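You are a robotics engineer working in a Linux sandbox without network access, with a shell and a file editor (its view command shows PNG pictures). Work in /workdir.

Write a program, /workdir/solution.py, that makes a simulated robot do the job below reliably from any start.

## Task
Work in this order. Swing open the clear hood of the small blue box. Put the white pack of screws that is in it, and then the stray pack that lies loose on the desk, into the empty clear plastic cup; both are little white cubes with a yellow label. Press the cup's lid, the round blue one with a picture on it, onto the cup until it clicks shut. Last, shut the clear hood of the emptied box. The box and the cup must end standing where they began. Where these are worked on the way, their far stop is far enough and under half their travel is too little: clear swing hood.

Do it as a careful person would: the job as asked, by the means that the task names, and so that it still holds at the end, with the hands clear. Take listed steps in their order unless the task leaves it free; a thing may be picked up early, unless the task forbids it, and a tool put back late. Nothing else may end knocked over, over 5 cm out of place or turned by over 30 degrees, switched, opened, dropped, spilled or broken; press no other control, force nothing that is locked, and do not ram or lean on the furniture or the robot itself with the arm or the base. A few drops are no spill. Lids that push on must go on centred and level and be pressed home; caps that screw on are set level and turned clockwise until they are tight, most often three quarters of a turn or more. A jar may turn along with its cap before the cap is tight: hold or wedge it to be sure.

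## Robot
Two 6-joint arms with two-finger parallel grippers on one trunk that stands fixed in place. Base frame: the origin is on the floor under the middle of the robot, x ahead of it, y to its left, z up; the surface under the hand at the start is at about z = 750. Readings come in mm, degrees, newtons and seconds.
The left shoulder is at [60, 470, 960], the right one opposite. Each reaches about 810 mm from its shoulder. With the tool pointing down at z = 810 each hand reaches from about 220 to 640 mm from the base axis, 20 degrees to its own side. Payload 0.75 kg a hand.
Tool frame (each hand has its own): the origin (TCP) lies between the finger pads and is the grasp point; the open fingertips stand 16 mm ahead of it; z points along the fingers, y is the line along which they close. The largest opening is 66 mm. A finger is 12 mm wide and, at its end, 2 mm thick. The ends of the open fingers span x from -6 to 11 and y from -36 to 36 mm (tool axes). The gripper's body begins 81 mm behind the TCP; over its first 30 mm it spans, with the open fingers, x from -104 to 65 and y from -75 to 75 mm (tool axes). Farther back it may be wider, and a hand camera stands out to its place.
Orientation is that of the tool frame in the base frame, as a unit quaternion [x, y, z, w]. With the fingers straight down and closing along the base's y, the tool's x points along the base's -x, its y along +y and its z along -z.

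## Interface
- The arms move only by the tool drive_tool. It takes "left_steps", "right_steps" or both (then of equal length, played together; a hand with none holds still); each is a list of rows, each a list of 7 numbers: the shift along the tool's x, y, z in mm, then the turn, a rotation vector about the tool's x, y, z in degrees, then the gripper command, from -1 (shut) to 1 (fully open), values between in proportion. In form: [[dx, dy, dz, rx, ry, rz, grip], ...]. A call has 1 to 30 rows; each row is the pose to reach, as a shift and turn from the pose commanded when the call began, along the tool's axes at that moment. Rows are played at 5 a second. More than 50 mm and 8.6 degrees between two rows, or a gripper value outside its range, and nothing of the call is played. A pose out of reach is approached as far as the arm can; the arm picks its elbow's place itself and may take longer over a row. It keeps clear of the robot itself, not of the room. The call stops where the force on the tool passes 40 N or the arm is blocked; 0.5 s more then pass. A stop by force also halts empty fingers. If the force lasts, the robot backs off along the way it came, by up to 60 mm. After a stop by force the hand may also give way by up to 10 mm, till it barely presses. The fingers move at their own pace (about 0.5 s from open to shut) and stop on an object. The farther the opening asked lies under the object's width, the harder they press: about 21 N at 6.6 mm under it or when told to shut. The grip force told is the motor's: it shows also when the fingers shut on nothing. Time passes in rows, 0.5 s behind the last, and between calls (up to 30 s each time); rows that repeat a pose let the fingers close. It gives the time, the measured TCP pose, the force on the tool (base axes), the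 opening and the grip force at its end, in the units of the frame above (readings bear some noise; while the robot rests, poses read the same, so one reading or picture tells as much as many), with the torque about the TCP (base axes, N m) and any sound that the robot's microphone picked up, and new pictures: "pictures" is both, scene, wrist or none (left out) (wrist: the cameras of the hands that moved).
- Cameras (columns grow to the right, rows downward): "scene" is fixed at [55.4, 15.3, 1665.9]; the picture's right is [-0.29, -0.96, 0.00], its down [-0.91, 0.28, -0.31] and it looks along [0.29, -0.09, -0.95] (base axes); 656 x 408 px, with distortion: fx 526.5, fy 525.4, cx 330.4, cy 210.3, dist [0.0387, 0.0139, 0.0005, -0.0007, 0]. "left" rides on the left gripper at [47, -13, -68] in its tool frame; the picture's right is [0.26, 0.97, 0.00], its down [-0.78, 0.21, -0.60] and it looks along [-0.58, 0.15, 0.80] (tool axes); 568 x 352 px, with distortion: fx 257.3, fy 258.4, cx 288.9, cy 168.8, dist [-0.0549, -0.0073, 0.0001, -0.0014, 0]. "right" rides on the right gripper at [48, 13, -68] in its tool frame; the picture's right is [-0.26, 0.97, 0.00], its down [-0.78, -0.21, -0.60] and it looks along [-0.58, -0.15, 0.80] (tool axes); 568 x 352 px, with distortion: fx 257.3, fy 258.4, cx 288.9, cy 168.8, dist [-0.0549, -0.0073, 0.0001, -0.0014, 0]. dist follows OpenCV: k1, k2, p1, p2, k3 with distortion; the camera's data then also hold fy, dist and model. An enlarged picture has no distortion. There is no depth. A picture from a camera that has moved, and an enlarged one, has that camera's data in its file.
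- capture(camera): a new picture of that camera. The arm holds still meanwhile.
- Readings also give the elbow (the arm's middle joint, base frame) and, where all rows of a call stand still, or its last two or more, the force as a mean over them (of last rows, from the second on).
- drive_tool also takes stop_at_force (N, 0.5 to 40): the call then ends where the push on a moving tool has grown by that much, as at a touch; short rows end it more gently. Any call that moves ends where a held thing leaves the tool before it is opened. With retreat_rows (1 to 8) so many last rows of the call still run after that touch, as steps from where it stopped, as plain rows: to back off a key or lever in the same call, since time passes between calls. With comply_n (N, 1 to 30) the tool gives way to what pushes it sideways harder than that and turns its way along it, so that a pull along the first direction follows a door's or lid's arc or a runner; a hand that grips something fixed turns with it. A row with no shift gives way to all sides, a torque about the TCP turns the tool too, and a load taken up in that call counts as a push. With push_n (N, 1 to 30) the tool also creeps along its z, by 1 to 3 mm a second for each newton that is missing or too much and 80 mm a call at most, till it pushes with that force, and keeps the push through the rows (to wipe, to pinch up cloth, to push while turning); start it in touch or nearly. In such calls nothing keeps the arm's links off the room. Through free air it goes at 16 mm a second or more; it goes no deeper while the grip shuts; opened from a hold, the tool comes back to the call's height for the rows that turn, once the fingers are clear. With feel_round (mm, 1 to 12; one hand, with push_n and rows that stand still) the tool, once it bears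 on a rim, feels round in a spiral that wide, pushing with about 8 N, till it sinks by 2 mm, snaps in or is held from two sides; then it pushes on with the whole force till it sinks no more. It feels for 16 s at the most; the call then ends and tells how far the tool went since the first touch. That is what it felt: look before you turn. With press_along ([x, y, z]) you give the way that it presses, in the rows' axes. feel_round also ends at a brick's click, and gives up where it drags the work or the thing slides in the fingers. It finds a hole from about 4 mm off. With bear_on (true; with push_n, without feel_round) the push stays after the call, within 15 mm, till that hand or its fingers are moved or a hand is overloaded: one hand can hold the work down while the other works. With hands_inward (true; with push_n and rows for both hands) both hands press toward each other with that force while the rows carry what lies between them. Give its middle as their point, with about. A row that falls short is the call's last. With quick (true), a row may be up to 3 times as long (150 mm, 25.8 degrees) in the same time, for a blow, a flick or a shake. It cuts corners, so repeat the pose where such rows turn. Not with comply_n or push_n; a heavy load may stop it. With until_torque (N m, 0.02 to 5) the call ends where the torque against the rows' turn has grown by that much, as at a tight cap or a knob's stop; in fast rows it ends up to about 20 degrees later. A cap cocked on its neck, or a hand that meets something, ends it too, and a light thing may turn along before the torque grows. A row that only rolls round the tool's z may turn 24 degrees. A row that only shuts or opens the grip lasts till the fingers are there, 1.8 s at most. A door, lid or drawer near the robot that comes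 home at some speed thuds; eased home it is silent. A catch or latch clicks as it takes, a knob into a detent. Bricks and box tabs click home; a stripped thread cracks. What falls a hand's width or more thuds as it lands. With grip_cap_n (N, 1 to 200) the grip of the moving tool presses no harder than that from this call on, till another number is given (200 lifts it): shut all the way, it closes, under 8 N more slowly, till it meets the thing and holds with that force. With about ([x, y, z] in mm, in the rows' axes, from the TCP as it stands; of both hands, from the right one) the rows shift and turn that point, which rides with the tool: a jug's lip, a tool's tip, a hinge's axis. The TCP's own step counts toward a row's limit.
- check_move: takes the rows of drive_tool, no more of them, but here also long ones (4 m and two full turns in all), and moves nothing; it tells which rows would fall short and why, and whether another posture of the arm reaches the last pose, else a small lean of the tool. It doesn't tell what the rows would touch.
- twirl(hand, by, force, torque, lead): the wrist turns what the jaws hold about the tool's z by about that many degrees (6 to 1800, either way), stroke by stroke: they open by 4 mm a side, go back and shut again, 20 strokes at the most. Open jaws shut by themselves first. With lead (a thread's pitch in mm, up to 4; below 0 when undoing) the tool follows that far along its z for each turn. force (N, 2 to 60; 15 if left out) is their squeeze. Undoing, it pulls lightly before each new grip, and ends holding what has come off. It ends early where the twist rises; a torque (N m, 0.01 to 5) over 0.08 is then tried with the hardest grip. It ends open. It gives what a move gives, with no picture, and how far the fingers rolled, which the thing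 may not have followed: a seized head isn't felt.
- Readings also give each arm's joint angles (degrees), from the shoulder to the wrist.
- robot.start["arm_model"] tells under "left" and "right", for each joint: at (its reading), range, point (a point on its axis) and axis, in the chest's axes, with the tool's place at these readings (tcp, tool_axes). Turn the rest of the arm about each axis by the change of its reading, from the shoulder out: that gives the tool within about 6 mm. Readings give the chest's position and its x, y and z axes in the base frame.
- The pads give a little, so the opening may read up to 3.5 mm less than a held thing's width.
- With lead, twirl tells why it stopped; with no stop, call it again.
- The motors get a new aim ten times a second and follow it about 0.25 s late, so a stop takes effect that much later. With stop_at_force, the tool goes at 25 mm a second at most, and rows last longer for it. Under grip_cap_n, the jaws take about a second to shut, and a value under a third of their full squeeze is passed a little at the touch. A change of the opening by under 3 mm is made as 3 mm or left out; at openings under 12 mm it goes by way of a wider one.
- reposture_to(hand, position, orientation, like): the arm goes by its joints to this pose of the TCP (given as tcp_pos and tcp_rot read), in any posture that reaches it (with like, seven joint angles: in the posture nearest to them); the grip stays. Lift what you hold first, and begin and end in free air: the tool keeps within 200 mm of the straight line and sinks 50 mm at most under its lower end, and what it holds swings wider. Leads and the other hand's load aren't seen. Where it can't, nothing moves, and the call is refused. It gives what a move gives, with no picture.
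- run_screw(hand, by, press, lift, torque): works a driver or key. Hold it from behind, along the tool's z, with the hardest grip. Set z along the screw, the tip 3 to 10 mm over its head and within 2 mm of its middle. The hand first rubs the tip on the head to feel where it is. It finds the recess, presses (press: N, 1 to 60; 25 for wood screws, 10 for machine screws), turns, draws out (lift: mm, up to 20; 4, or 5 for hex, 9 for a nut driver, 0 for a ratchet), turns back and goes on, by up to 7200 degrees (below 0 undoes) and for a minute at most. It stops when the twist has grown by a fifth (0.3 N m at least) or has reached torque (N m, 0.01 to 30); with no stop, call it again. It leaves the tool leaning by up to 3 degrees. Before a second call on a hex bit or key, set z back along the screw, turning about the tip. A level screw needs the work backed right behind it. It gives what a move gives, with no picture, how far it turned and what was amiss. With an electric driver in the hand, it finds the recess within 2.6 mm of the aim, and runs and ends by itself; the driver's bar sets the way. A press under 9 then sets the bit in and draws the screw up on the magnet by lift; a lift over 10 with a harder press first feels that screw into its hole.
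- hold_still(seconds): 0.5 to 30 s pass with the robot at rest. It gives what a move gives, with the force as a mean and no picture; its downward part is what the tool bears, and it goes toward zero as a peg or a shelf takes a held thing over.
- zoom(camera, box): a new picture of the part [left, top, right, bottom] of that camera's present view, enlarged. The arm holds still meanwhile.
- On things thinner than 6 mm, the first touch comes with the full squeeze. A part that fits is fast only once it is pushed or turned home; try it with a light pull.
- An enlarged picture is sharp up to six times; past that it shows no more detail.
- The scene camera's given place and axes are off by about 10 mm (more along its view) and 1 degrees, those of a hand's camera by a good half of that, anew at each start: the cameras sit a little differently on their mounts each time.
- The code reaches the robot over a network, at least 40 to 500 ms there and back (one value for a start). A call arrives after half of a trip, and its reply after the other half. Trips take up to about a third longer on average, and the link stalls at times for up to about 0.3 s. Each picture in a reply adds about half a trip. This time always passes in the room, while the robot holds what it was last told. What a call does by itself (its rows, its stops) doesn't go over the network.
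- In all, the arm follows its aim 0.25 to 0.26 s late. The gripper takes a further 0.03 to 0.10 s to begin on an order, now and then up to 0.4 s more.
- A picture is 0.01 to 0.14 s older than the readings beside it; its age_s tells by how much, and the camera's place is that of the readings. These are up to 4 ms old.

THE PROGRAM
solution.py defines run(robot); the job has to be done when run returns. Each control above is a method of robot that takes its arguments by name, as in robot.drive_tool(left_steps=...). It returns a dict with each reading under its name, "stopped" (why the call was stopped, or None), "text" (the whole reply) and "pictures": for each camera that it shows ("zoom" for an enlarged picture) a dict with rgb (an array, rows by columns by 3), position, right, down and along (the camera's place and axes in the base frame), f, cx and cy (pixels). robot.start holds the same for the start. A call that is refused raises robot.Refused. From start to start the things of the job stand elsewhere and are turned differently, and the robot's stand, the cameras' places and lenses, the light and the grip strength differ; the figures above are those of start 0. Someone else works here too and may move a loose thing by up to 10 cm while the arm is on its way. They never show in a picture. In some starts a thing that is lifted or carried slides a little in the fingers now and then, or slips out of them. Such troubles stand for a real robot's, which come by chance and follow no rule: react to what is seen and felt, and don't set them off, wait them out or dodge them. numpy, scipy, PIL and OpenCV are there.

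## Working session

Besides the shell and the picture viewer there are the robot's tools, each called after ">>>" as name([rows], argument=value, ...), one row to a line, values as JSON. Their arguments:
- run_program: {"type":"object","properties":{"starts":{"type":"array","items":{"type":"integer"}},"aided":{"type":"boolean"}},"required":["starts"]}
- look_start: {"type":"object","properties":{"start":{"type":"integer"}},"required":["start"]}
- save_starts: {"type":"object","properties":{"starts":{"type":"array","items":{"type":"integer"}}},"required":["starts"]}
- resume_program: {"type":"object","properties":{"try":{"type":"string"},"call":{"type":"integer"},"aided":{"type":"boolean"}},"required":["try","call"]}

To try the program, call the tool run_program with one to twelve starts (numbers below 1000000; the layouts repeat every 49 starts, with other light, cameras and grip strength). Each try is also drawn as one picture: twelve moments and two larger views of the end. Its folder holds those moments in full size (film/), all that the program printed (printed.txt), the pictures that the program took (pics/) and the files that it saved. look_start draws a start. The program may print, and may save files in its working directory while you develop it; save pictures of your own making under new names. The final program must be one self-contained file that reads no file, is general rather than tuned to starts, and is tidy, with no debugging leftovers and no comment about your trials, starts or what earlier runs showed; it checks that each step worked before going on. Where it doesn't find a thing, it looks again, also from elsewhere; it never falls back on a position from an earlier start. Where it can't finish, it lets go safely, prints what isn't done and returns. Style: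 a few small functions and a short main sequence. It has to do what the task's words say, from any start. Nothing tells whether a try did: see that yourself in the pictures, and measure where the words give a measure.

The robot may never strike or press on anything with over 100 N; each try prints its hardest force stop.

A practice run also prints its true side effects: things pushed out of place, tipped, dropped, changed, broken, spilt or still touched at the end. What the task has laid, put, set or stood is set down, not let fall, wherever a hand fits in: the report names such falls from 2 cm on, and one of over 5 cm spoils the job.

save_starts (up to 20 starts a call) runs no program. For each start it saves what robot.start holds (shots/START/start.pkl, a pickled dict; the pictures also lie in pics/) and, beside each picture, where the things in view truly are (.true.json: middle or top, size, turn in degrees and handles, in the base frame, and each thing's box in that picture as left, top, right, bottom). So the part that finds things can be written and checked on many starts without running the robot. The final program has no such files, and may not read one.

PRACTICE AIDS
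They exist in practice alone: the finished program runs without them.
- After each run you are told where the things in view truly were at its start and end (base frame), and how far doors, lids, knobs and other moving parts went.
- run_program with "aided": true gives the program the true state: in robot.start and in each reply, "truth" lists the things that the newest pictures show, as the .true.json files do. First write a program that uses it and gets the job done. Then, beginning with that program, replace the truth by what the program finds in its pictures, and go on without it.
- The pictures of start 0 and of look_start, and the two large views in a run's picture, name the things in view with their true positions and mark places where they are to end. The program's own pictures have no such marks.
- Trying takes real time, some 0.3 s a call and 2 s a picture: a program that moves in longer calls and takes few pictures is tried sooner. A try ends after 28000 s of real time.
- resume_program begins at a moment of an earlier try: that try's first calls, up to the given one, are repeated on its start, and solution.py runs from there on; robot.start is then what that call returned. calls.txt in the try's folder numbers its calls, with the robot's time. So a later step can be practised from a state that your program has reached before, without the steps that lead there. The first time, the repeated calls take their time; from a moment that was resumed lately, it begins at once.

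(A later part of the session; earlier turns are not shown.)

View /workdir/v/a.png

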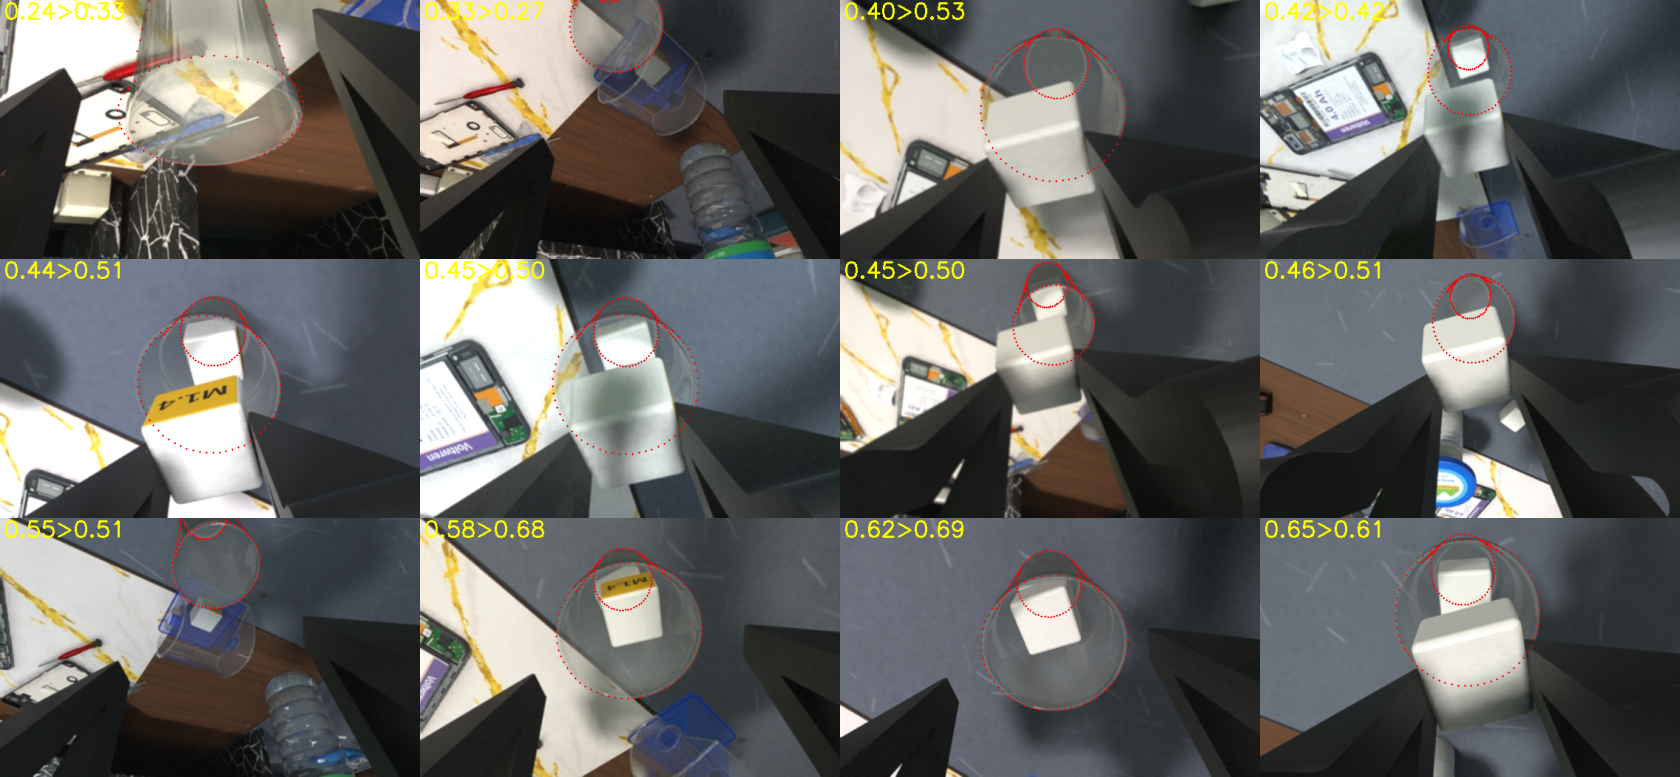

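```bash
cd /workdir; cat build.sh; wc -l src/*; cat src/a_arm.py src/b_see.py
```

```text
#!/bin/bash
cd /workdir; cat src/a_arm.py src/b_see.py src/c_things.py src/d_hand.py src/e_job.py $1 src/x_util.py src/dev.py > solution.py; python -m pyflakes solution.py 2>/dev/null; python -m py_compile solution.py
  225 src/a_arm.py
  163 src/b_see.py
  109 src/c_things.py
  121 src/d_hand.py
   35 src/dev.py
  666 src/e_job.py
  106 src/old_b_see.py
  314 src/old_e_job.py
   24 src/x_util.py
 1763 total
import re
from collections import namedtuple
from contextlib import suppress
from copy import copy
from itertools import islice, product

import cv2
import numpy as np
from scipy.ndimage import gaussian_filter
from scipy.optimize import least_squares
from scipy.spatial.transform import Rotation

DESK = 750.0
MOUNT = (168.0, 835.0)      # front and top of the stand that the arms are fixed to
CRUISE = DESK + 180         # height of the TCP on its way over the things
UP = np.array([0.0, 0.0, 1.0])
TIP = np.array([3.2, 0.0, 16.0])    # between the fingertips, in the tool's axes
OPEN = 66.0
SPAN = (565.0, 585.0)       # from shoulder to wrist: at ease, and at the most
JOINTS = [0, 1, 3, 4, 5, 6]
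# Degrees by which each joint trails its command, going up and going down.
FRICTION = {1: np.array([.12, .6, .45, .15, .15, .15]), -1: -np.array([.12, 1.35, .45, .15, .25, .15])}
PLAY = np.array([0.8, 0.7, 1.0, 2.2, 1.8, 3.5])     # degrees by which the joints may be off their readings
STIFFNESS = 80.0            # of a joint: N mm of work per degree, for each degree that it is held back


class Trouble(Exception):
    """A step could not be done."""


class Slip(Trouble):
    """A thing has left the fingers."""


def must(value, complaint):
    if value is None or np.isscalar(value) and not value:
        raise Trouble(complaint)
    return value


def vec(*values):
    return np.array(values, float)


def unit(v):
    return v / np.linalg.norm(v, axis=-1, keepdims=True)


def apart(a, b):
    """Distance seen from above."""
    return np.linalg.norm(np.asarray(a)[..., :2] - np.asarray(b)[..., :2], axis=-1)


def at_height(point, z):
    return vec(point[0], point[1], z)


def heading(direction):
    return np.degrees(np.arctan2(direction[1], direction[0]))


def turn(rotvec):
    return cv2.Rodrigues(np.radians(vec(*rotvec)))[0]


def turn_of(matrix):
    return Rotation.from_matrix(matrix).as_rotvec(degrees=True)


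def attitude(yaw, pitch=0.0):
    """Tool axes with the camera looking toward yaw and the fingers down, then leant that way by pitch."""
    return turn([0, 0, yaw]) @ turn([0, -pitch, 0]) @ np.diag([-1.0, 1, -1])


def easing(steps):
    """Parts of a way, none longer than one of so many steps, slowing toward the end."""
    return 1 - np.linspace(1, 0, int(1.3 * steps) + 2)[1:] ** 1.3


# ---------------------------------------------------------------- arms

class Arm:
    """Moves one soft arm, leading each joint by its friction.

    reading and aim are poses as the motors know them. The joints are truly off by offsets,
    which gives the tool's true pose, pos and rot.
    """

    def __init__(self, robot, side):
        self.robot, self.side = robot, side
        self.model = robot.start["arm_model"][side]
        self.chest = vec(*robot.start["chest position"])
        self.shoulder = self.chest + self.model["point"][1]
        self.wrist = np.array(self.model["tool_axes"]) @ (vec(*self.model["point"][5]) - self.model["tcp"])
        self.lead, self.offsets = dict(FRICTION), np.zeros(6)
        self.opening, self.load, self.clicked = OPEN, None, False
        self.read(robot.start)
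        self.aim = self.reading

    def read(self, reply):
        self.reply, self.width = reply, reply[self.side + "_width"]
        self.reading = vec(*reply[self.side + "_tcp_pos"]), Rotation.from_quat(reply[self.side + "_tcp_rot"]).as_matrix()
        self.joints = self.inverse(*self.reading, vec(*reply[self.side + "_joint angles"])[JOINTS])[0]
        self.clicked |= bool(re.search("heard:.*(click|snap)", reply["text"]))
        self.locate()

    def locate(self):
        self.pos, self.rot, self.jacobian = self.forward(self.joints + self.offsets)

    def forward(self, joints):
        """Tool pose and Jacobian (mm and degrees per degree) at these joint angles."""
        rot, shift, axes, points = np.eye(3), self.chest, [], []
        for j, angle in zip(JOINTS, joints):
            axis, point = unit(vec(*self.model["axis"][j])), vec(*self.model["point"][j])
            axes.append(rot @ axis)
            points.append(rot @ point + shift)
            step = turn(axis * (angle - self.model["at"][j]))
            shift, rot = shift + rot @ (point - step @ point), rot @ step
        pos = rot @ self.model["tcp"] + shift
        jacobian = np.c_[np.radians(np.cross(axes, pos - points)), axes].T
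        return pos, rot @ np.transpose(self.model["tool_axes"]), jacobian

    def inverse(self, pos, rot, joints=None):
        """Joint angles for a pose, the Jacobian there, and by how much they miss it."""
        joints = vec(*self.model["at"])[JOINTS] if joints is None else joints
        for _ in range(40):
            now, axes, jacobian = self.forward(joints)
            miss = np.r_[pos - now, turn_of(rot @ axes.T)]
            if np.linalg.norm(miss) < 0.02:
                break
            step = np.linalg.solve(jacobian.T @ jacobian + 1e-3 * np.eye(6), jacobian.T @ miss)
            joints = np.clip(joints + step / max(1, np.abs(step).max() / 15),
                             *np.array(self.model["range"])[JOINTS].T)
        return joints, jacobian, np.linalg.norm(miss)

    def reaches(self, pos, rot, span=SPAN[-1]):
        """Is the pose within reach, with the elbow and the wrist well bent?"""
        if np.linalg.norm(pos + rot @ self.wrist - self.shoulder) > span:
            return False
        joints, _, miss = self.inverse(pos, rot)
        return miss < 0.5 and 20 < joints[4] < 118 and abs(joints[5]) < 162

    def drawn_in(self, pos, rot):
        """A place brought toward the shoulder till the arm is at ease; stretched, it reads false forces."""
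        arm = pos + rot @ self.wrist - self.shoulder
        excess = np.linalg.norm(arm[:2]) - np.sqrt(SPAN[0] ** 2 - arm[2] ** 2)
        return pos - max(excess, 0) * unit(at_height(arm, 0))

    def bearing(self, point):
        return heading(point - self.shoulder)

    def send(self, poses, **options):
        """Command these poses, with one more wherever two lie too far apart for a row."""
        steps = []
        for (before, axes), (pos, rot) in zip([self.aim] + poses, poses):
            twist = turn_of(rot @ axes.T)
            if np.linalg.norm(pos - before) > 48 or np.linalg.norm(twist) > 8.3:
                steps.append(((before + pos) / 2, turn(twist / 2) @ axes))
            steps.append((pos, rot))
        for first in range(0, len(steps), 30):
            part, (pos, rot) = steps[first:first + 30], self.aim
            rows = [[*(rot.T @ (p - pos)), *turn_of(rot.T @ r), self.opening / 33 - 1] for p, r in part]
            self.read(self.robot.drive_tool(**{self.side + "_steps": np.array(rows).tolist()}, **options))
            self.aim = part[-1]
            stop = self.reply["stopped"] or "out of reach" in self.reply["text"] and "out of reach"
            if stop:
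                self.aim = self.reading
            if self.load and self.width < self.load.width - 8:
                name, self.load = self.load.name, None
                raise Slip(f"the {name} has slipped from the fingers")
            if stop:
                must("left the tool" in stop, f"the {self.side} arm was stopped: {stop}")
                return self.send(steps[first + int(re.search(r"\d+", stop)[0]):], **options)

    def lag(self):
        """How far each joint trails its command."""
        return self.inverse(*self.aim, self.joints)[0] - self.joints

    def follow(self, poses, push=None, **options):
        """Pass through the poses, bearing down with push newtons; in free air, learn the joints' friction."""
        joints = mark = self.joints + self.offsets
        lead, run, commands = np.clip(self.lag(), -2.5, 2.5), np.zeros(6), []
        for pos, rot in poses:
            joints, jacobian, miss = self.inverse(pos, rot, joints)
            must(miss < 10, f"the {self.side} arm does not reach that far")
            change = np.where(np.abs(joints - mark) > 0.06, joints - mark, 0)
            run, mark = np.where(run * change < 0, change, run + change), mark + change
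            strain = -(push or 0) * jacobian[2] / STIFFNESS
            if push is not None:
                lead = np.where(run == 0, 0, lead)
            for way in (1, -1):
                lead = np.where(np.where(change == 0, strain, change) * way > 0.05, self.lead[way], lead)
            commands.append(self.forward(joints - self.offsets + lead + strain)[:2])
        self.send(commands + commands[-1:], **options)
        if push is None:
            for way in (1, -1):
                lag = np.clip(self.lag(), FRICTION[way] - 0.6, FRICTION[way] + 0.6)
                self.lead[way] = np.where(run * way > 0, 0.4 * self.lead[way] + 0.6 * lag, self.lead[way])

    def swing(self, pos, rot, **options):
        """Go to a pose with all joints turning evenly, which keeps the whole way within reach."""
        start, poses = self.joints + self.offsets, []
        change = self.inverse(pos, rot)[0] - start
        for part in easing(max(np.linalg.norm(change) / 5.5, np.linalg.norm(pos - self.pos) / 30)):
            point, axes, _ = self.forward(start + part * change)
            poses.append((at_height(point, max(point[2], min(self.pos[2], pos[2]) - 5)), axes))
        self.follow(poses, **options)
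        log(self.side, 'swing', pos, 'err', self.pos - pos, 'low', min(p[2] for p, _ in poses)) #DBG

    def move(self, pos, rot=None, step=20, within=np.inf):
        """Go straight to a pose, and correct till the reading is within so many mm of it."""
        rot = self.rot if rot is None else rot
        for _ in range(4):
            shift, twist = pos - self.pos, turn_of(rot @ self.rot.T)
            parts = easing(max(np.linalg.norm(shift) / step, np.linalg.norm(twist) / 5))
            self.follow([(self.pos + shift * part, turn(twist * part) @ self.rot) for part in parts])
            log(self.side, 'move', pos, 'err', self.pos - pos, turn_of(self.rot @ rot.T), 'F', vec(*self.reply[self.side + '_contact_force']), 'w', self.width) #DBG
            if np.linalg.norm(self.pos - pos) < within:
                break

    def grip(self, opening, force=200):
        self.opening = opening
        self.send([self.aim] * (4 if force == 200 else 9), grip_cap_n=force)
        log(self.side, 'grip', opening, force, '->', self.width, self.reply[self.side + '_gripper_force']) #DBG
        return self.width


# ---------------------------------------------------------------- pictures

# Short straight pieces (n, 2, 3) of a thing's outline that show in a channel of the picture. They are
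# "signed" if the channel is higher on their inner side; a change by "faint" counts as half an edge.
Edges = namedtuple("Edges", "pieces channel signed faint weight")
Sight = namedtuple("Sight", "kind pos rot extra match")


class View:
    """A picture without distortion, in log brightness, with its camera's place and axes."""

    def __init__(self, picture):
        self.place = vec(*picture["position"])
        self.axes = np.array([picture[name] for name in ("right", "down", "along")], float)
        self.focal = vec(picture["f"], picture.get("fy", picture["f"]))
        self.centre = vec(picture["cx"], picture["cy"])
        rgb = np.ascontiguousarray(picture["rgb"])
        if picture.get("dist") is not None:
            lens = np.r_[np.c_[np.diag(self.focal), self.centre], [[0, 0, 1]]]
            rgb = cv2.undistort(rgb, lens, vec(*picture["dist"]))
        self.size = vec(*rgb.shape[1::-1])
        self.light = light = np.log(cv2.GaussianBlur(rgb.astype(np.float32), (0, 0), 0.8) + 20)
        self.channels = {"grey": light.mean(2), "blue": light[..., 2] - light[..., :2].mean(2),
                         "red": light[..., 0]}

    def moved(self, pos, rot):
        """The same picture with its camera carried along by a turn and a shift."""
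        view = copy(self)
        view.place, view.axes = pos + rot @ self.place, self.axes @ rot.T
        return view

    def changes(self, earlier, kept):
        """The same picture, blank wherever an earlier one shows the same, except round the kept things."""
        change = cv2.GaussianBlur(np.abs(self.light - earlier.light).max(2), (0, 0), 3) > 0.1
        shown = cv2.dilate(change.astype(np.uint8), np.ones((int(30 * self.scale(kept[0].pos)),) * 2))
        for thing in kept:
            cv2.circle(shown, np.int32(self.pixel(thing.pos)), int(60 * self.scale(thing.pos)), 1, -1)
        view = copy(self)
        view.channels = {name: np.where(shown, channel, np.float32("nan")) for name, channel in self.channels.items()}
        return view

    def pixel(self, points):
        local = (points - self.place) @ self.axes.T
        return local[..., :2] / np.maximum(local[..., 2:], 1) * self.focal + self.centre

    def scale(self, point):
        """Pixels per mm at a point."""
        return self.focal[0] / max((point - self.place) @ self.axes[2], 1)

    def window(self, point, radius):
        """The part of the picture around a point, for zoom."""
        half = np.minimum(radius * self.scale(point), self.size / 2)
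        middle = np.clip(self.pixel(point), half, self.size - half)
        return [int(v) for v in np.r_[middle - half, middle + half]]

    def sample(self, channel, pixels):
        return cv2.remap(self.channels[channel], pixels.astype(np.float32), None, cv2.INTER_LINEAR,
                         borderValue=np.nan)


def outline(corners, count):
    """A line through the corners in short pieces; counterclockwise, its inner side is the enclosed one."""
    corners = np.array(corners, float)
    run = np.r_[0, np.cumsum(np.linalg.norm(np.diff(corners, axis=0), axis=1))]
    marks = np.linspace(0, run[-1], count + 1)
    points = np.stack([np.interp(marks, run, c) for c in corners.T], -1)
    return np.stack([points[:-1], points[1:]], 1)


def circle(radius, z):
    angles = np.linspace(0, 2 * np.pi, 61)
    points = np.c_[radius * np.cos(angles), radius * np.sin(angles), z + 0 * angles]
    return np.stack([points[:-1], points[1:]], 1)


def rectangle(x, y, z, corner):
    """The straight sides of a rounded rectangle with these half sizes."""
    half = np.r_[outline([[corner - x, -y, z], [x - corner, -y, z]], 14),
                 outline([[x, corner - y, z], [x, y - corner, z]], 14)]
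    return np.r_[half, half * [-1, -1, 1]]


def alignment(slope, edges):
    """Slopes (complex) as marks up to 1 long; those of unsigned edges point to twice their angle."""
    power = 1 if edges.signed else 2
    slope = np.where(np.isfinite(slope), slope, 0)
    return slope ** power / (np.abs(slope) ** power + edges.faint ** power)


def scan(view, shape, around, radius, yaws, avoid):
    """The best few poses of a shape that lies level near a point, found in a straightened top view."""
    cell = max(0.5, 1 / view.scale(around))
    size = max(apart(edges.pieces, [0, 0]).max() for edges in shape) + 2
    marks = np.arange(-radius - size, radius + size, cell)
    plane = np.stack([*np.meshgrid(marks, marks), np.zeros((len(marks),) * 2)], -1) + around
    pixels, maps = view.pixel(plane), np.zeros((len(yaws), *plane.shape[:2]), np.float32)
    for edges in shape:
        down, right = np.gradient(view.sample(edges.channel, pixels))
        field = alignment(2 * (right + 1j * down), edges)
        for total, yaw in zip(maps, yaws):
            ends = edges.pieces @ turn([0, 0, yaw]).T
            normal = unit(ends[:, 1] - ends[:, 0]) @ [1j, -1, 0]
            kernel = np.zeros((2 * int(size / cell) + 1,) * 2, complex)
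            spots = np.rint(ends.mean(1)[:, 1::-1] / cell).astype(int) + len(kernel) // 2
            np.add.at(kernel, tuple(spots.T), normal ** (2 - edges.signed) * edges.weight / len(ends))
            total += sum(cv2.filter2D(part(field), -1, part(kernel), borderType=0) for part in (np.real, np.imag))
    maps = gaussian_filter(maps, (0, 0.8 / cell, 0.8 / cell))
    maps[:, apart(plane, around) > radius] = -1
    for other in avoid:
        maps[:, apart(plane, other.pos) < other.kind.radius] = -1
        if other.kind.name == "lid":
            maps[:, apart(pixels, view.pixel(other.pos)) < other.kind.radius * view.scale(other.pos)] = -1
    poses = []
    for _ in range(3):
        yaw, row, column = np.unravel_index(maps.argmax(), maps.shape)
        poses.append((plane[row, column], turn([0, 0, yaws[yaw]])))
        maps[:, apart(plane, plane[row, column]) < 6] = -1
    return poses


def snap(view, model, pos, rot, spread, reach, extra=()):
    """Pull a model's outline onto the edges within reach (pixels) of it.

    model(eye, *extra) lists its Edges as seen from a place in its own axes. spread says how sure
    the given values are: x, y, z, the three turns and the extra ones.
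    """
    spread, eye = vec(*spread), (view.place - pos) @ rot

    def state(x):
        x = x * spread
        return pos + x[:3], turn(x[3:6]) @ rot, extra + x[6:]

    def drawn(x):
        p, r, more = state(x)
        return view.pixel(np.concatenate([edges.pieces for edges in model(eye, *more)]) @ r.T + p)

    shape, x = model(eye, *extra), np.zeros(len(spread))
    cuts = np.cumsum([len(edges.pieces) for edges in shape])[:-1]
    for width in np.geomspace(reach, 1.2, 9):
        ends = drawn(x)
        middle, along = ends.mean(1), unit(ends[:, 1] - ends[:, 0] + 1e-9)
        normal, steps = along[:, ::-1] * [1, -1], np.linspace(-2, 2, 25) * width
        probes = middle[:, None] + steps[:, None] * normal[:, None]
        pull, trust, match = [], [], 0
        for edges, at, n, a in zip(shape, *(np.split(v, cuts) for v in (probes, normal, along))):
            across, lengthwise = (view.sample(edges.channel, at + d[:, None])
                                  - view.sample(edges.channel, at - d[:, None]) for d in (n, a))
            mark = np.maximum(alignment(across + 1j * lengthwise, edges).real, 0)
            near = np.exp(-0.5 * (steps / width) ** 2)
            share = np.nan_to_num(mark * across ** 2) * near
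            pull.append(share @ steps / (share.sum(1) + 1e-9))
            trust.append((mark * near).max(1) * edges.weight * 100 / len(at))
            match += edges.weight * np.mean(alignment(across + 1j * lengthwise, edges).real @ near) / near.sum()
        pull, trust = np.concatenate(pull), np.concatenate(trust)
        slopes = np.array([((drawn(x + d) - ends).mean(1) * normal).sum(1) for d in 0.01 * np.eye(len(x))]) * 100
        step = 0 * x
        for _ in range(4):
            weighted = slopes * trust / (width ** 2 + 4 * (pull - step @ slopes) ** 2)
            step = np.linalg.solve(weighted @ slopes.T + np.eye(len(x)), weighted @ pull - x)
        x = x + step
    return Sight(None, *state(x), match)
```

```bash
cd /workdir; cat src/c_things.py src/d_hand.py
```

```text
# ---------------------------------------------------------------- what the things look like

HINGE = 30.0                # the hood's axis above the tray's rim
HOOD_TRAVEL = 72.0
# The shut hood's arch from its lip to its back edge, (x, z) from the axis.
ARCH = np.array([(-35.9, -26.2), (-36.4, -10), (-35.9, 0), (-34.8, 10), (-32.3, 20.2), (-27.7, 29.3), (-20.5, 35.3),
                 (-12.3, 38.9), (-5, 39.4), (3, 38.4), (12.3, 35.3), (20.5, 31.3), (28.7, 25.2), (34.8, 17.2),
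                 (36.9, 10), (35.9, 2), (30.7, -4.5)])


def facing(pieces, inner, eye):
    """The pieces, run so that a point lies on their inner side as seen from the eye."""
    side = (np.cross(pieces[:, 1] - pieces[:, 0], inner - pieces[:, 0]) * (eye - pieces[:, 0])).sum(1)
    return np.where(side[:, None, None] > 0, pieces, pieces[:, ::-1])


def finger_model(eye):
    """The dark open fingers, in the tool's axes."""
    sides = ([[15.3, 48.9, -18], [8.5, 35.2, 15]], [[7.5, 33, 16], [-1, 33, 16]], [[-2, 33.1, 15], [-13.5, 36.1, -18]])
    pieces = [facing(outline(np.multiply(side, [1, way, 1]), count), vec(3, 34.5 * way, 5), eye)[:, ::-1]
              for way in (1, -1) for side, count in zip(sides, (14, 8, 14))]
    return [Edges(np.concatenate(pieces), "grey", True, 0.1, 1)]


def pack_model(eye):
    return [Edges(rectangle(12.85, 12.85, 0, 3), "grey", True, 0.06, 1)]


def pale_pack_model(eye):
    """A pack on any ground; on a white one it may be the darker of the two."""
    return [Edges(rectangle(12.85, 12.85, 0, 3), "grey", False, 0.03, 1)]


def tipped_pack_model(eye):
    return [Edges(rectangle(12.85, 10.85, 0, 3), "grey", False, 0.03, 1)]


def upturned_label_model(eye):
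    return [Edges(rectangle(11.7, 9.8, 0, 2)[:, ::-1], "blue", True, 0.05, 1)]


def label_model(eye):
    """The yellow label on a pack's front, from the middle of its top."""
    sides = outline([[-13, 11.7, -15], [-13, 11.7, -2], [-13, -11.7, -2], [-13, -11.7, -15]], 30)
    return [Edges(facing(sides, vec(-13, 0, -11), eye)[:, ::-1], "blue", True, 0.1, 1)]


def cup_model(eye):
    return [Edges(circle(27.2, 0), "grey", False, 0.015, 0.65), Edges(circle(18.8, -88), "grey", False, 0.015, 0.35)]


def lid_model(eye):
    return [Edges(circle(19.25, 0), "red", True, 0.04, 0.3), Edges(circle(23.15, 0), "red", True, 0.04, 0.3),
            Edges(circle(31.45, -2), "blue", True, 0.04, 0.4)]


def glaring_lid_model(eye):
    """The lid with a lamp mirrored in its flat top: a white disc in a blue rim."""
    return [Edges(circle(28.9, 0), "red", True, 0.1, 0.5), Edges(circle(28.9, 0)[:, ::-1], "blue", True, 0.04, 0.5)]


def box_model(eye, angle=0.0):
    """The blue tray and hinge pins, and the clear hood swung open by an angle."""
    hinge, side = HINGE * UP, 5.5 * unit(np.cross([0, 1, 0], eye - HINGE * UP))
    pins = [facing(outline([[0, 32 * way, HINGE], [0, 38 * way, HINGE]], 5) + side * k, hinge, eye)
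            for way in (1, -1) for k in (1, -1)]
    arches = [outline(np.insert(ARCH, 1, y, 1), 36) for y in (-38.5, 38.5)]
    ends = [outline([[x, -36, z], [x, 36, z]], count) for (x, z), count in zip(ARCH[[0, -1]], (18, 13))]
    cheeks = [outline([[-35.8, y, -24.4], [-14.4, y, -11.8]], 12) for y in (-38, 38)]
    hood = [Edges(np.concatenate(part) @ turn([0, angle, 0]).T + hinge, "grey", False, 0.02, weight)
            for part, weight in ((arches, 0.18), (ends, 0.11), (cheeks, 0.18))]
    return [Edges(rectangle(39.4, 36.8, 0, 6) + [7, 0, 0], "blue", True, 0.04, 0.4),
            Edges(np.concatenate(pins), "blue", True, 0.04, 0.13), *hood]


# level: the height of a model's origin; top: of the thing; yaws and extras: what is tried first;
# least: the match that counts as seen; lean: how well a sight tells the upright, in degrees.
Kind = namedtuple("Kind", "name models level top radius width square yaws extras least lean")
PACK = Kind("pack", [pack_model], DESK + 21.5, DESK + 22, 18, 26, 10, range(-45, 45, 10), [()], 0.6, 20)
BOXED = PACK._replace(level=PACK.level + 4)
PALE = PACK._replace(models=[pale_pack_model], least=0.64)
STACKED = [PALE._replace(level=DESK + 42), PALE._replace(level=DESK + 64)]      # in the tapering cup
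TIPPED = PALE._replace(models=[tipped_pack_model, upturned_label_model], level=DESK + 25.5, top=DESK + 26,
                       yaws=range(-90, 90, 10))
CUP = Kind("cup", [cup_model], DESK + 89.5, DESK + 90, 28, 54, 0, [0], [()], 0.4, 1.0)
LID = Kind("lid", [lid_model, glaring_lid_model], DESK + 116, DESK + 116, 32, 63, 0, [0], [()], 0.5, 0.4)
FALLEN = LID._replace(level=DESK + 7, top=DESK + 7)
STAND = LID._replace(top=DESK + 108, radius=18, width=36)
SEALED = LID._replace(name="shut cup", level=DESK + 93, top=DESK + 93)
BOX = Kind("box", [box_model], DESK + 8, DESK + 82, 55, 84, 35, range(-24, 25, 6), [(a,) for a in range(0, 73, 9)], 0.35, 1.5)


def recognise(view, kind, near, radius, avoid=(), lean=3.0):
    """The best sight of a thing near a point; its match tells whether it is there at all."""
    near, reach = at_height(near, kind.level), np.clip(2.5 * view.scale(near), 3, 14)

    def best(starts):
        fits = [(snap(view, model, pos, rot, [5, 5, 1.5, lean, lean, 6] + [12] * len(extra), reach, extra), model)
                for model, pos, rot, extra in starts]
        return max(fits, key=lambda fit: fit[0].match)

    def level_part(model):
        return [edges for edges in model(500 * UP) if np.abs(edges.pieces[..., 2]).max() < 5]

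    sight, model = best((model, pos, rot, extra) for model in kind.models for extra in kind.extras[::4]
                        for pos, rot in scan(view, level_part(model), near, radius, kind.yaws, avoid))
    return best((model, sight.pos, sight.rot, extra) for extra in kind.extras)[0]._replace(kind=kind)


# ---------------------------------------------------------------- hands

def hull(opening):
    """Points on the outside of a hand, from between its fingertips, in the tool's axes."""
    fingers = [(x, way * (opening / 2 + y), 16 - back) for back in range(0, 97, 8) for way in (1, -1)
               for x in (8.2 + 0.21 * back, max(-1.7 - 0.35 * back, -29)) for y in (0, min(1.5 + 0.41 * back, 24))]
    camera = product((38, 55), range(-26, 27, 13), [-64])
    body = [(x, y, z) for x in np.linspace(-104, 65, 14) for z in (-81, -130)
            for y in np.linspace(-1, 1, 11) * np.interp(x, (-104, -26, 26, 65), (26, 75, 75, 30))]
    wrist = product((-45, 0, 45), (-45, 0, 45), range(-150, -251, -25))
    return np.array([*fingers, *camera, *body, *wrist]) - TIP


def clearance(points, things):
    """How far these points keep from the arms' stand and the things, each taken as a round or square column."""
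    gaps = [(points[..., ::2] - MOUNT).max(-1).min()]
    for thing in things:
        kind, beyond = thing.kind, np.abs((points - thing.pos) @ thing.rot)[..., :2] - thing.kind.square
        beside = np.linalg.norm(np.maximum(beyond, 0), axis=-1) + kind.square - kind.width / 2
        gaps.append(np.maximum(beside, points[..., 2] - kind.top).min())
    return min(gaps)


def in_tool(view, pos, rot):
    """A view in the axes of a tool that has this pose."""
    return view.moved(-rot.T @ pos, rot.T)


# What a hand holds: its name, its place in the tool's axes, its width, and the hand's pitch when it took it.
Load = namedtuple("Load", "name offset width pitch")


class Hand(Arm):
    """An arm with its camera. Its own fingers tell it how the camera sits, and the things how the joints do."""

    def __init__(self, robot, side):
        self.pictures, self.mount = [], None
        self.seen, self.last, self.clues = {}, None, []
        super().__init__(robot, side)
        self.camera = in_tool(View(robot.start["pictures"][side]), *self.reading)

    def read(self, reply):
        super().read(reply)
        picture = (reply.get("pictures") or {}).get(self.side)
        if picture and self.width > OPEN - 1:
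            self.pictures.append(picture)
            self.mount, self.pictured = None, self.reading

    def grip(self, opening, force=200):
        self.last = None
        return super().grip(opening, force)

    def in_room(self, view):
        """A view given in the tool's axes, from where the camera truly is."""
        if self.mount is None:
            blend = np.mean([picture["rgb"] for picture in self.pictures], 0)
            fingers = in_tool(View({**self.pictures[-1], "rgb": blend}), *self.pictured)
            self.mount = max((snap(fingers, finger_model, vec(*shift), np.eye(3), [6, 6, 6, .4, .4, .4], 12)
                              for shift in product((-9, 0, 9), (-9, 0, 9), (-7, 7))), key=lambda sight: sight.match)
            log(self.side, 'mount', len(self.pictures), self.mount.pos, self.mount.match) #DBG
        return in_tool(view, self.mount.pos, self.mount.rot).moved(self.pos, self.rot)

    def look(self, point, radius):
        box = self.in_room(self.camera).window(point, radius)
        picture = self.robot.zoom(camera=self.side, box=box)["pictures"]["zoom"]
        return self.in_room(in_tool(View(picture), *self.reading))

    def learn(self, sight):
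        """Fit the joints' offsets to all sights so far: things stand upright at a known height, and stay put.

        A sight is kept as a matrix that gives the thing's place and tilt from the offsets and a 1.
        """
        kind, turning = sight.kind, self.jacobian[3:]
        slope = np.r_[self.jacobian[:3] + np.cross(np.radians(turning.T), sight.pos - self.pos).T, turning[:2]]
        tilt = np.degrees(np.cross(UP, sight.rot[:, 2]))[:2]
        form = np.c_[slope, np.r_[sight.pos - kind.level * UP, tilt] - slope @ self.offsets]
        self.clues += list(form[2:] / [[1.5], [kind.lean], [kind.lean]])
        if self.last is kind:
            drift = (form - self.seen[kind.name])[:2]
            if np.linalg.norm(drift @ np.r_[self.offsets, 1]) < 3 + np.linalg.norm(drift[:, :6] * PLAY):
                self.clues += list(drift / 0.8)
        self.seen[kind.name], self.last = form, kind
        before, clues = self.rot, np.r_[self.clues, np.eye(6, 7) / PLAY[:, None]]
        self.offsets = least_squares(lambda offsets: clues @ np.r_[offsets, 1], self.offsets, loss="soft_l1").x
        self.locate()
        return sight._replace(pos=self.recall(kind), rot=turn([0, 0, heading(self.rot @ before.T @ sight.rot[:, 0])]))

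    def recall(self, kind):
        """Where this hand saw such a thing last, by all that it knows now."""
        return at_height(self.seen[kind.name] @ np.r_[self.offsets, 1], kind.level)

    def sight(self, thing, radius=20):
        """Where a thing is now, if it is near where it was; less of it shows past a load, or right at the fingers."""
        sight = recognise(self.look(thing.pos, thing.kind.radius + radius), thing.kind, thing.pos, radius)
        log(self.side, 'sight', sight.kind.name, sight.pos, turn_of(sight.rot), sight.extra, sight.match) #DBG
        if sight.match < thing.kind.least * (0.7 if self.load or radius <= 10 else 1):
            return None
        sight = self.learn(sight)
        log('   ->', sight.pos, 'off', self.offsets, TRUTH(self.robot, sight)) #DBG
        return sight

    def travel(self, pos, rot):
        """Go up, across and down to near a pose; to and from its parking place the arm swings round drawn in."""
        watch = {"pictures": "wrist"} if len(self.pictures) < 7 else {}
        if apart(self.pos, pos) > 40 or np.linalg.norm(turn_of(rot @ self.rot.T)) > 30:
            if self.pos[2] < CRUISE - 10:
                self.move(self.drawn_in(at_height(self.pos, CRUISE), self.rot))
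            near, far = sorted((self.pos, pos), key=lambda point: apart(point, self.shoulder))
            if apart(near, self.shoulder) < 280 and abs(self.bearing(far) - self.bearing(near)) > 15:
                corner = self.shoulder + 290 * unit(at_height(far - self.shoulder, 0)) + 50 * UP
                self.swing(corner, attitude(self.bearing(far)), **watch)
            self.swing(self.drawn_in(at_height(pos, max(pos[2], CRUISE)), rot), rot, **watch)
        self.move(self.drawn_in(pos, rot), rot, 30)

    def park(self):
        """Take the hand aside, out of the scene camera's and the other arm's way."""
        place = self.shoulder + (vec(200, -30, 80) if self.side == "left" else vec(220, -130, 80))
        if np.linalg.norm(self.pos - place) > 20:
            self.travel(place, attitude(self.bearing(place)))
```

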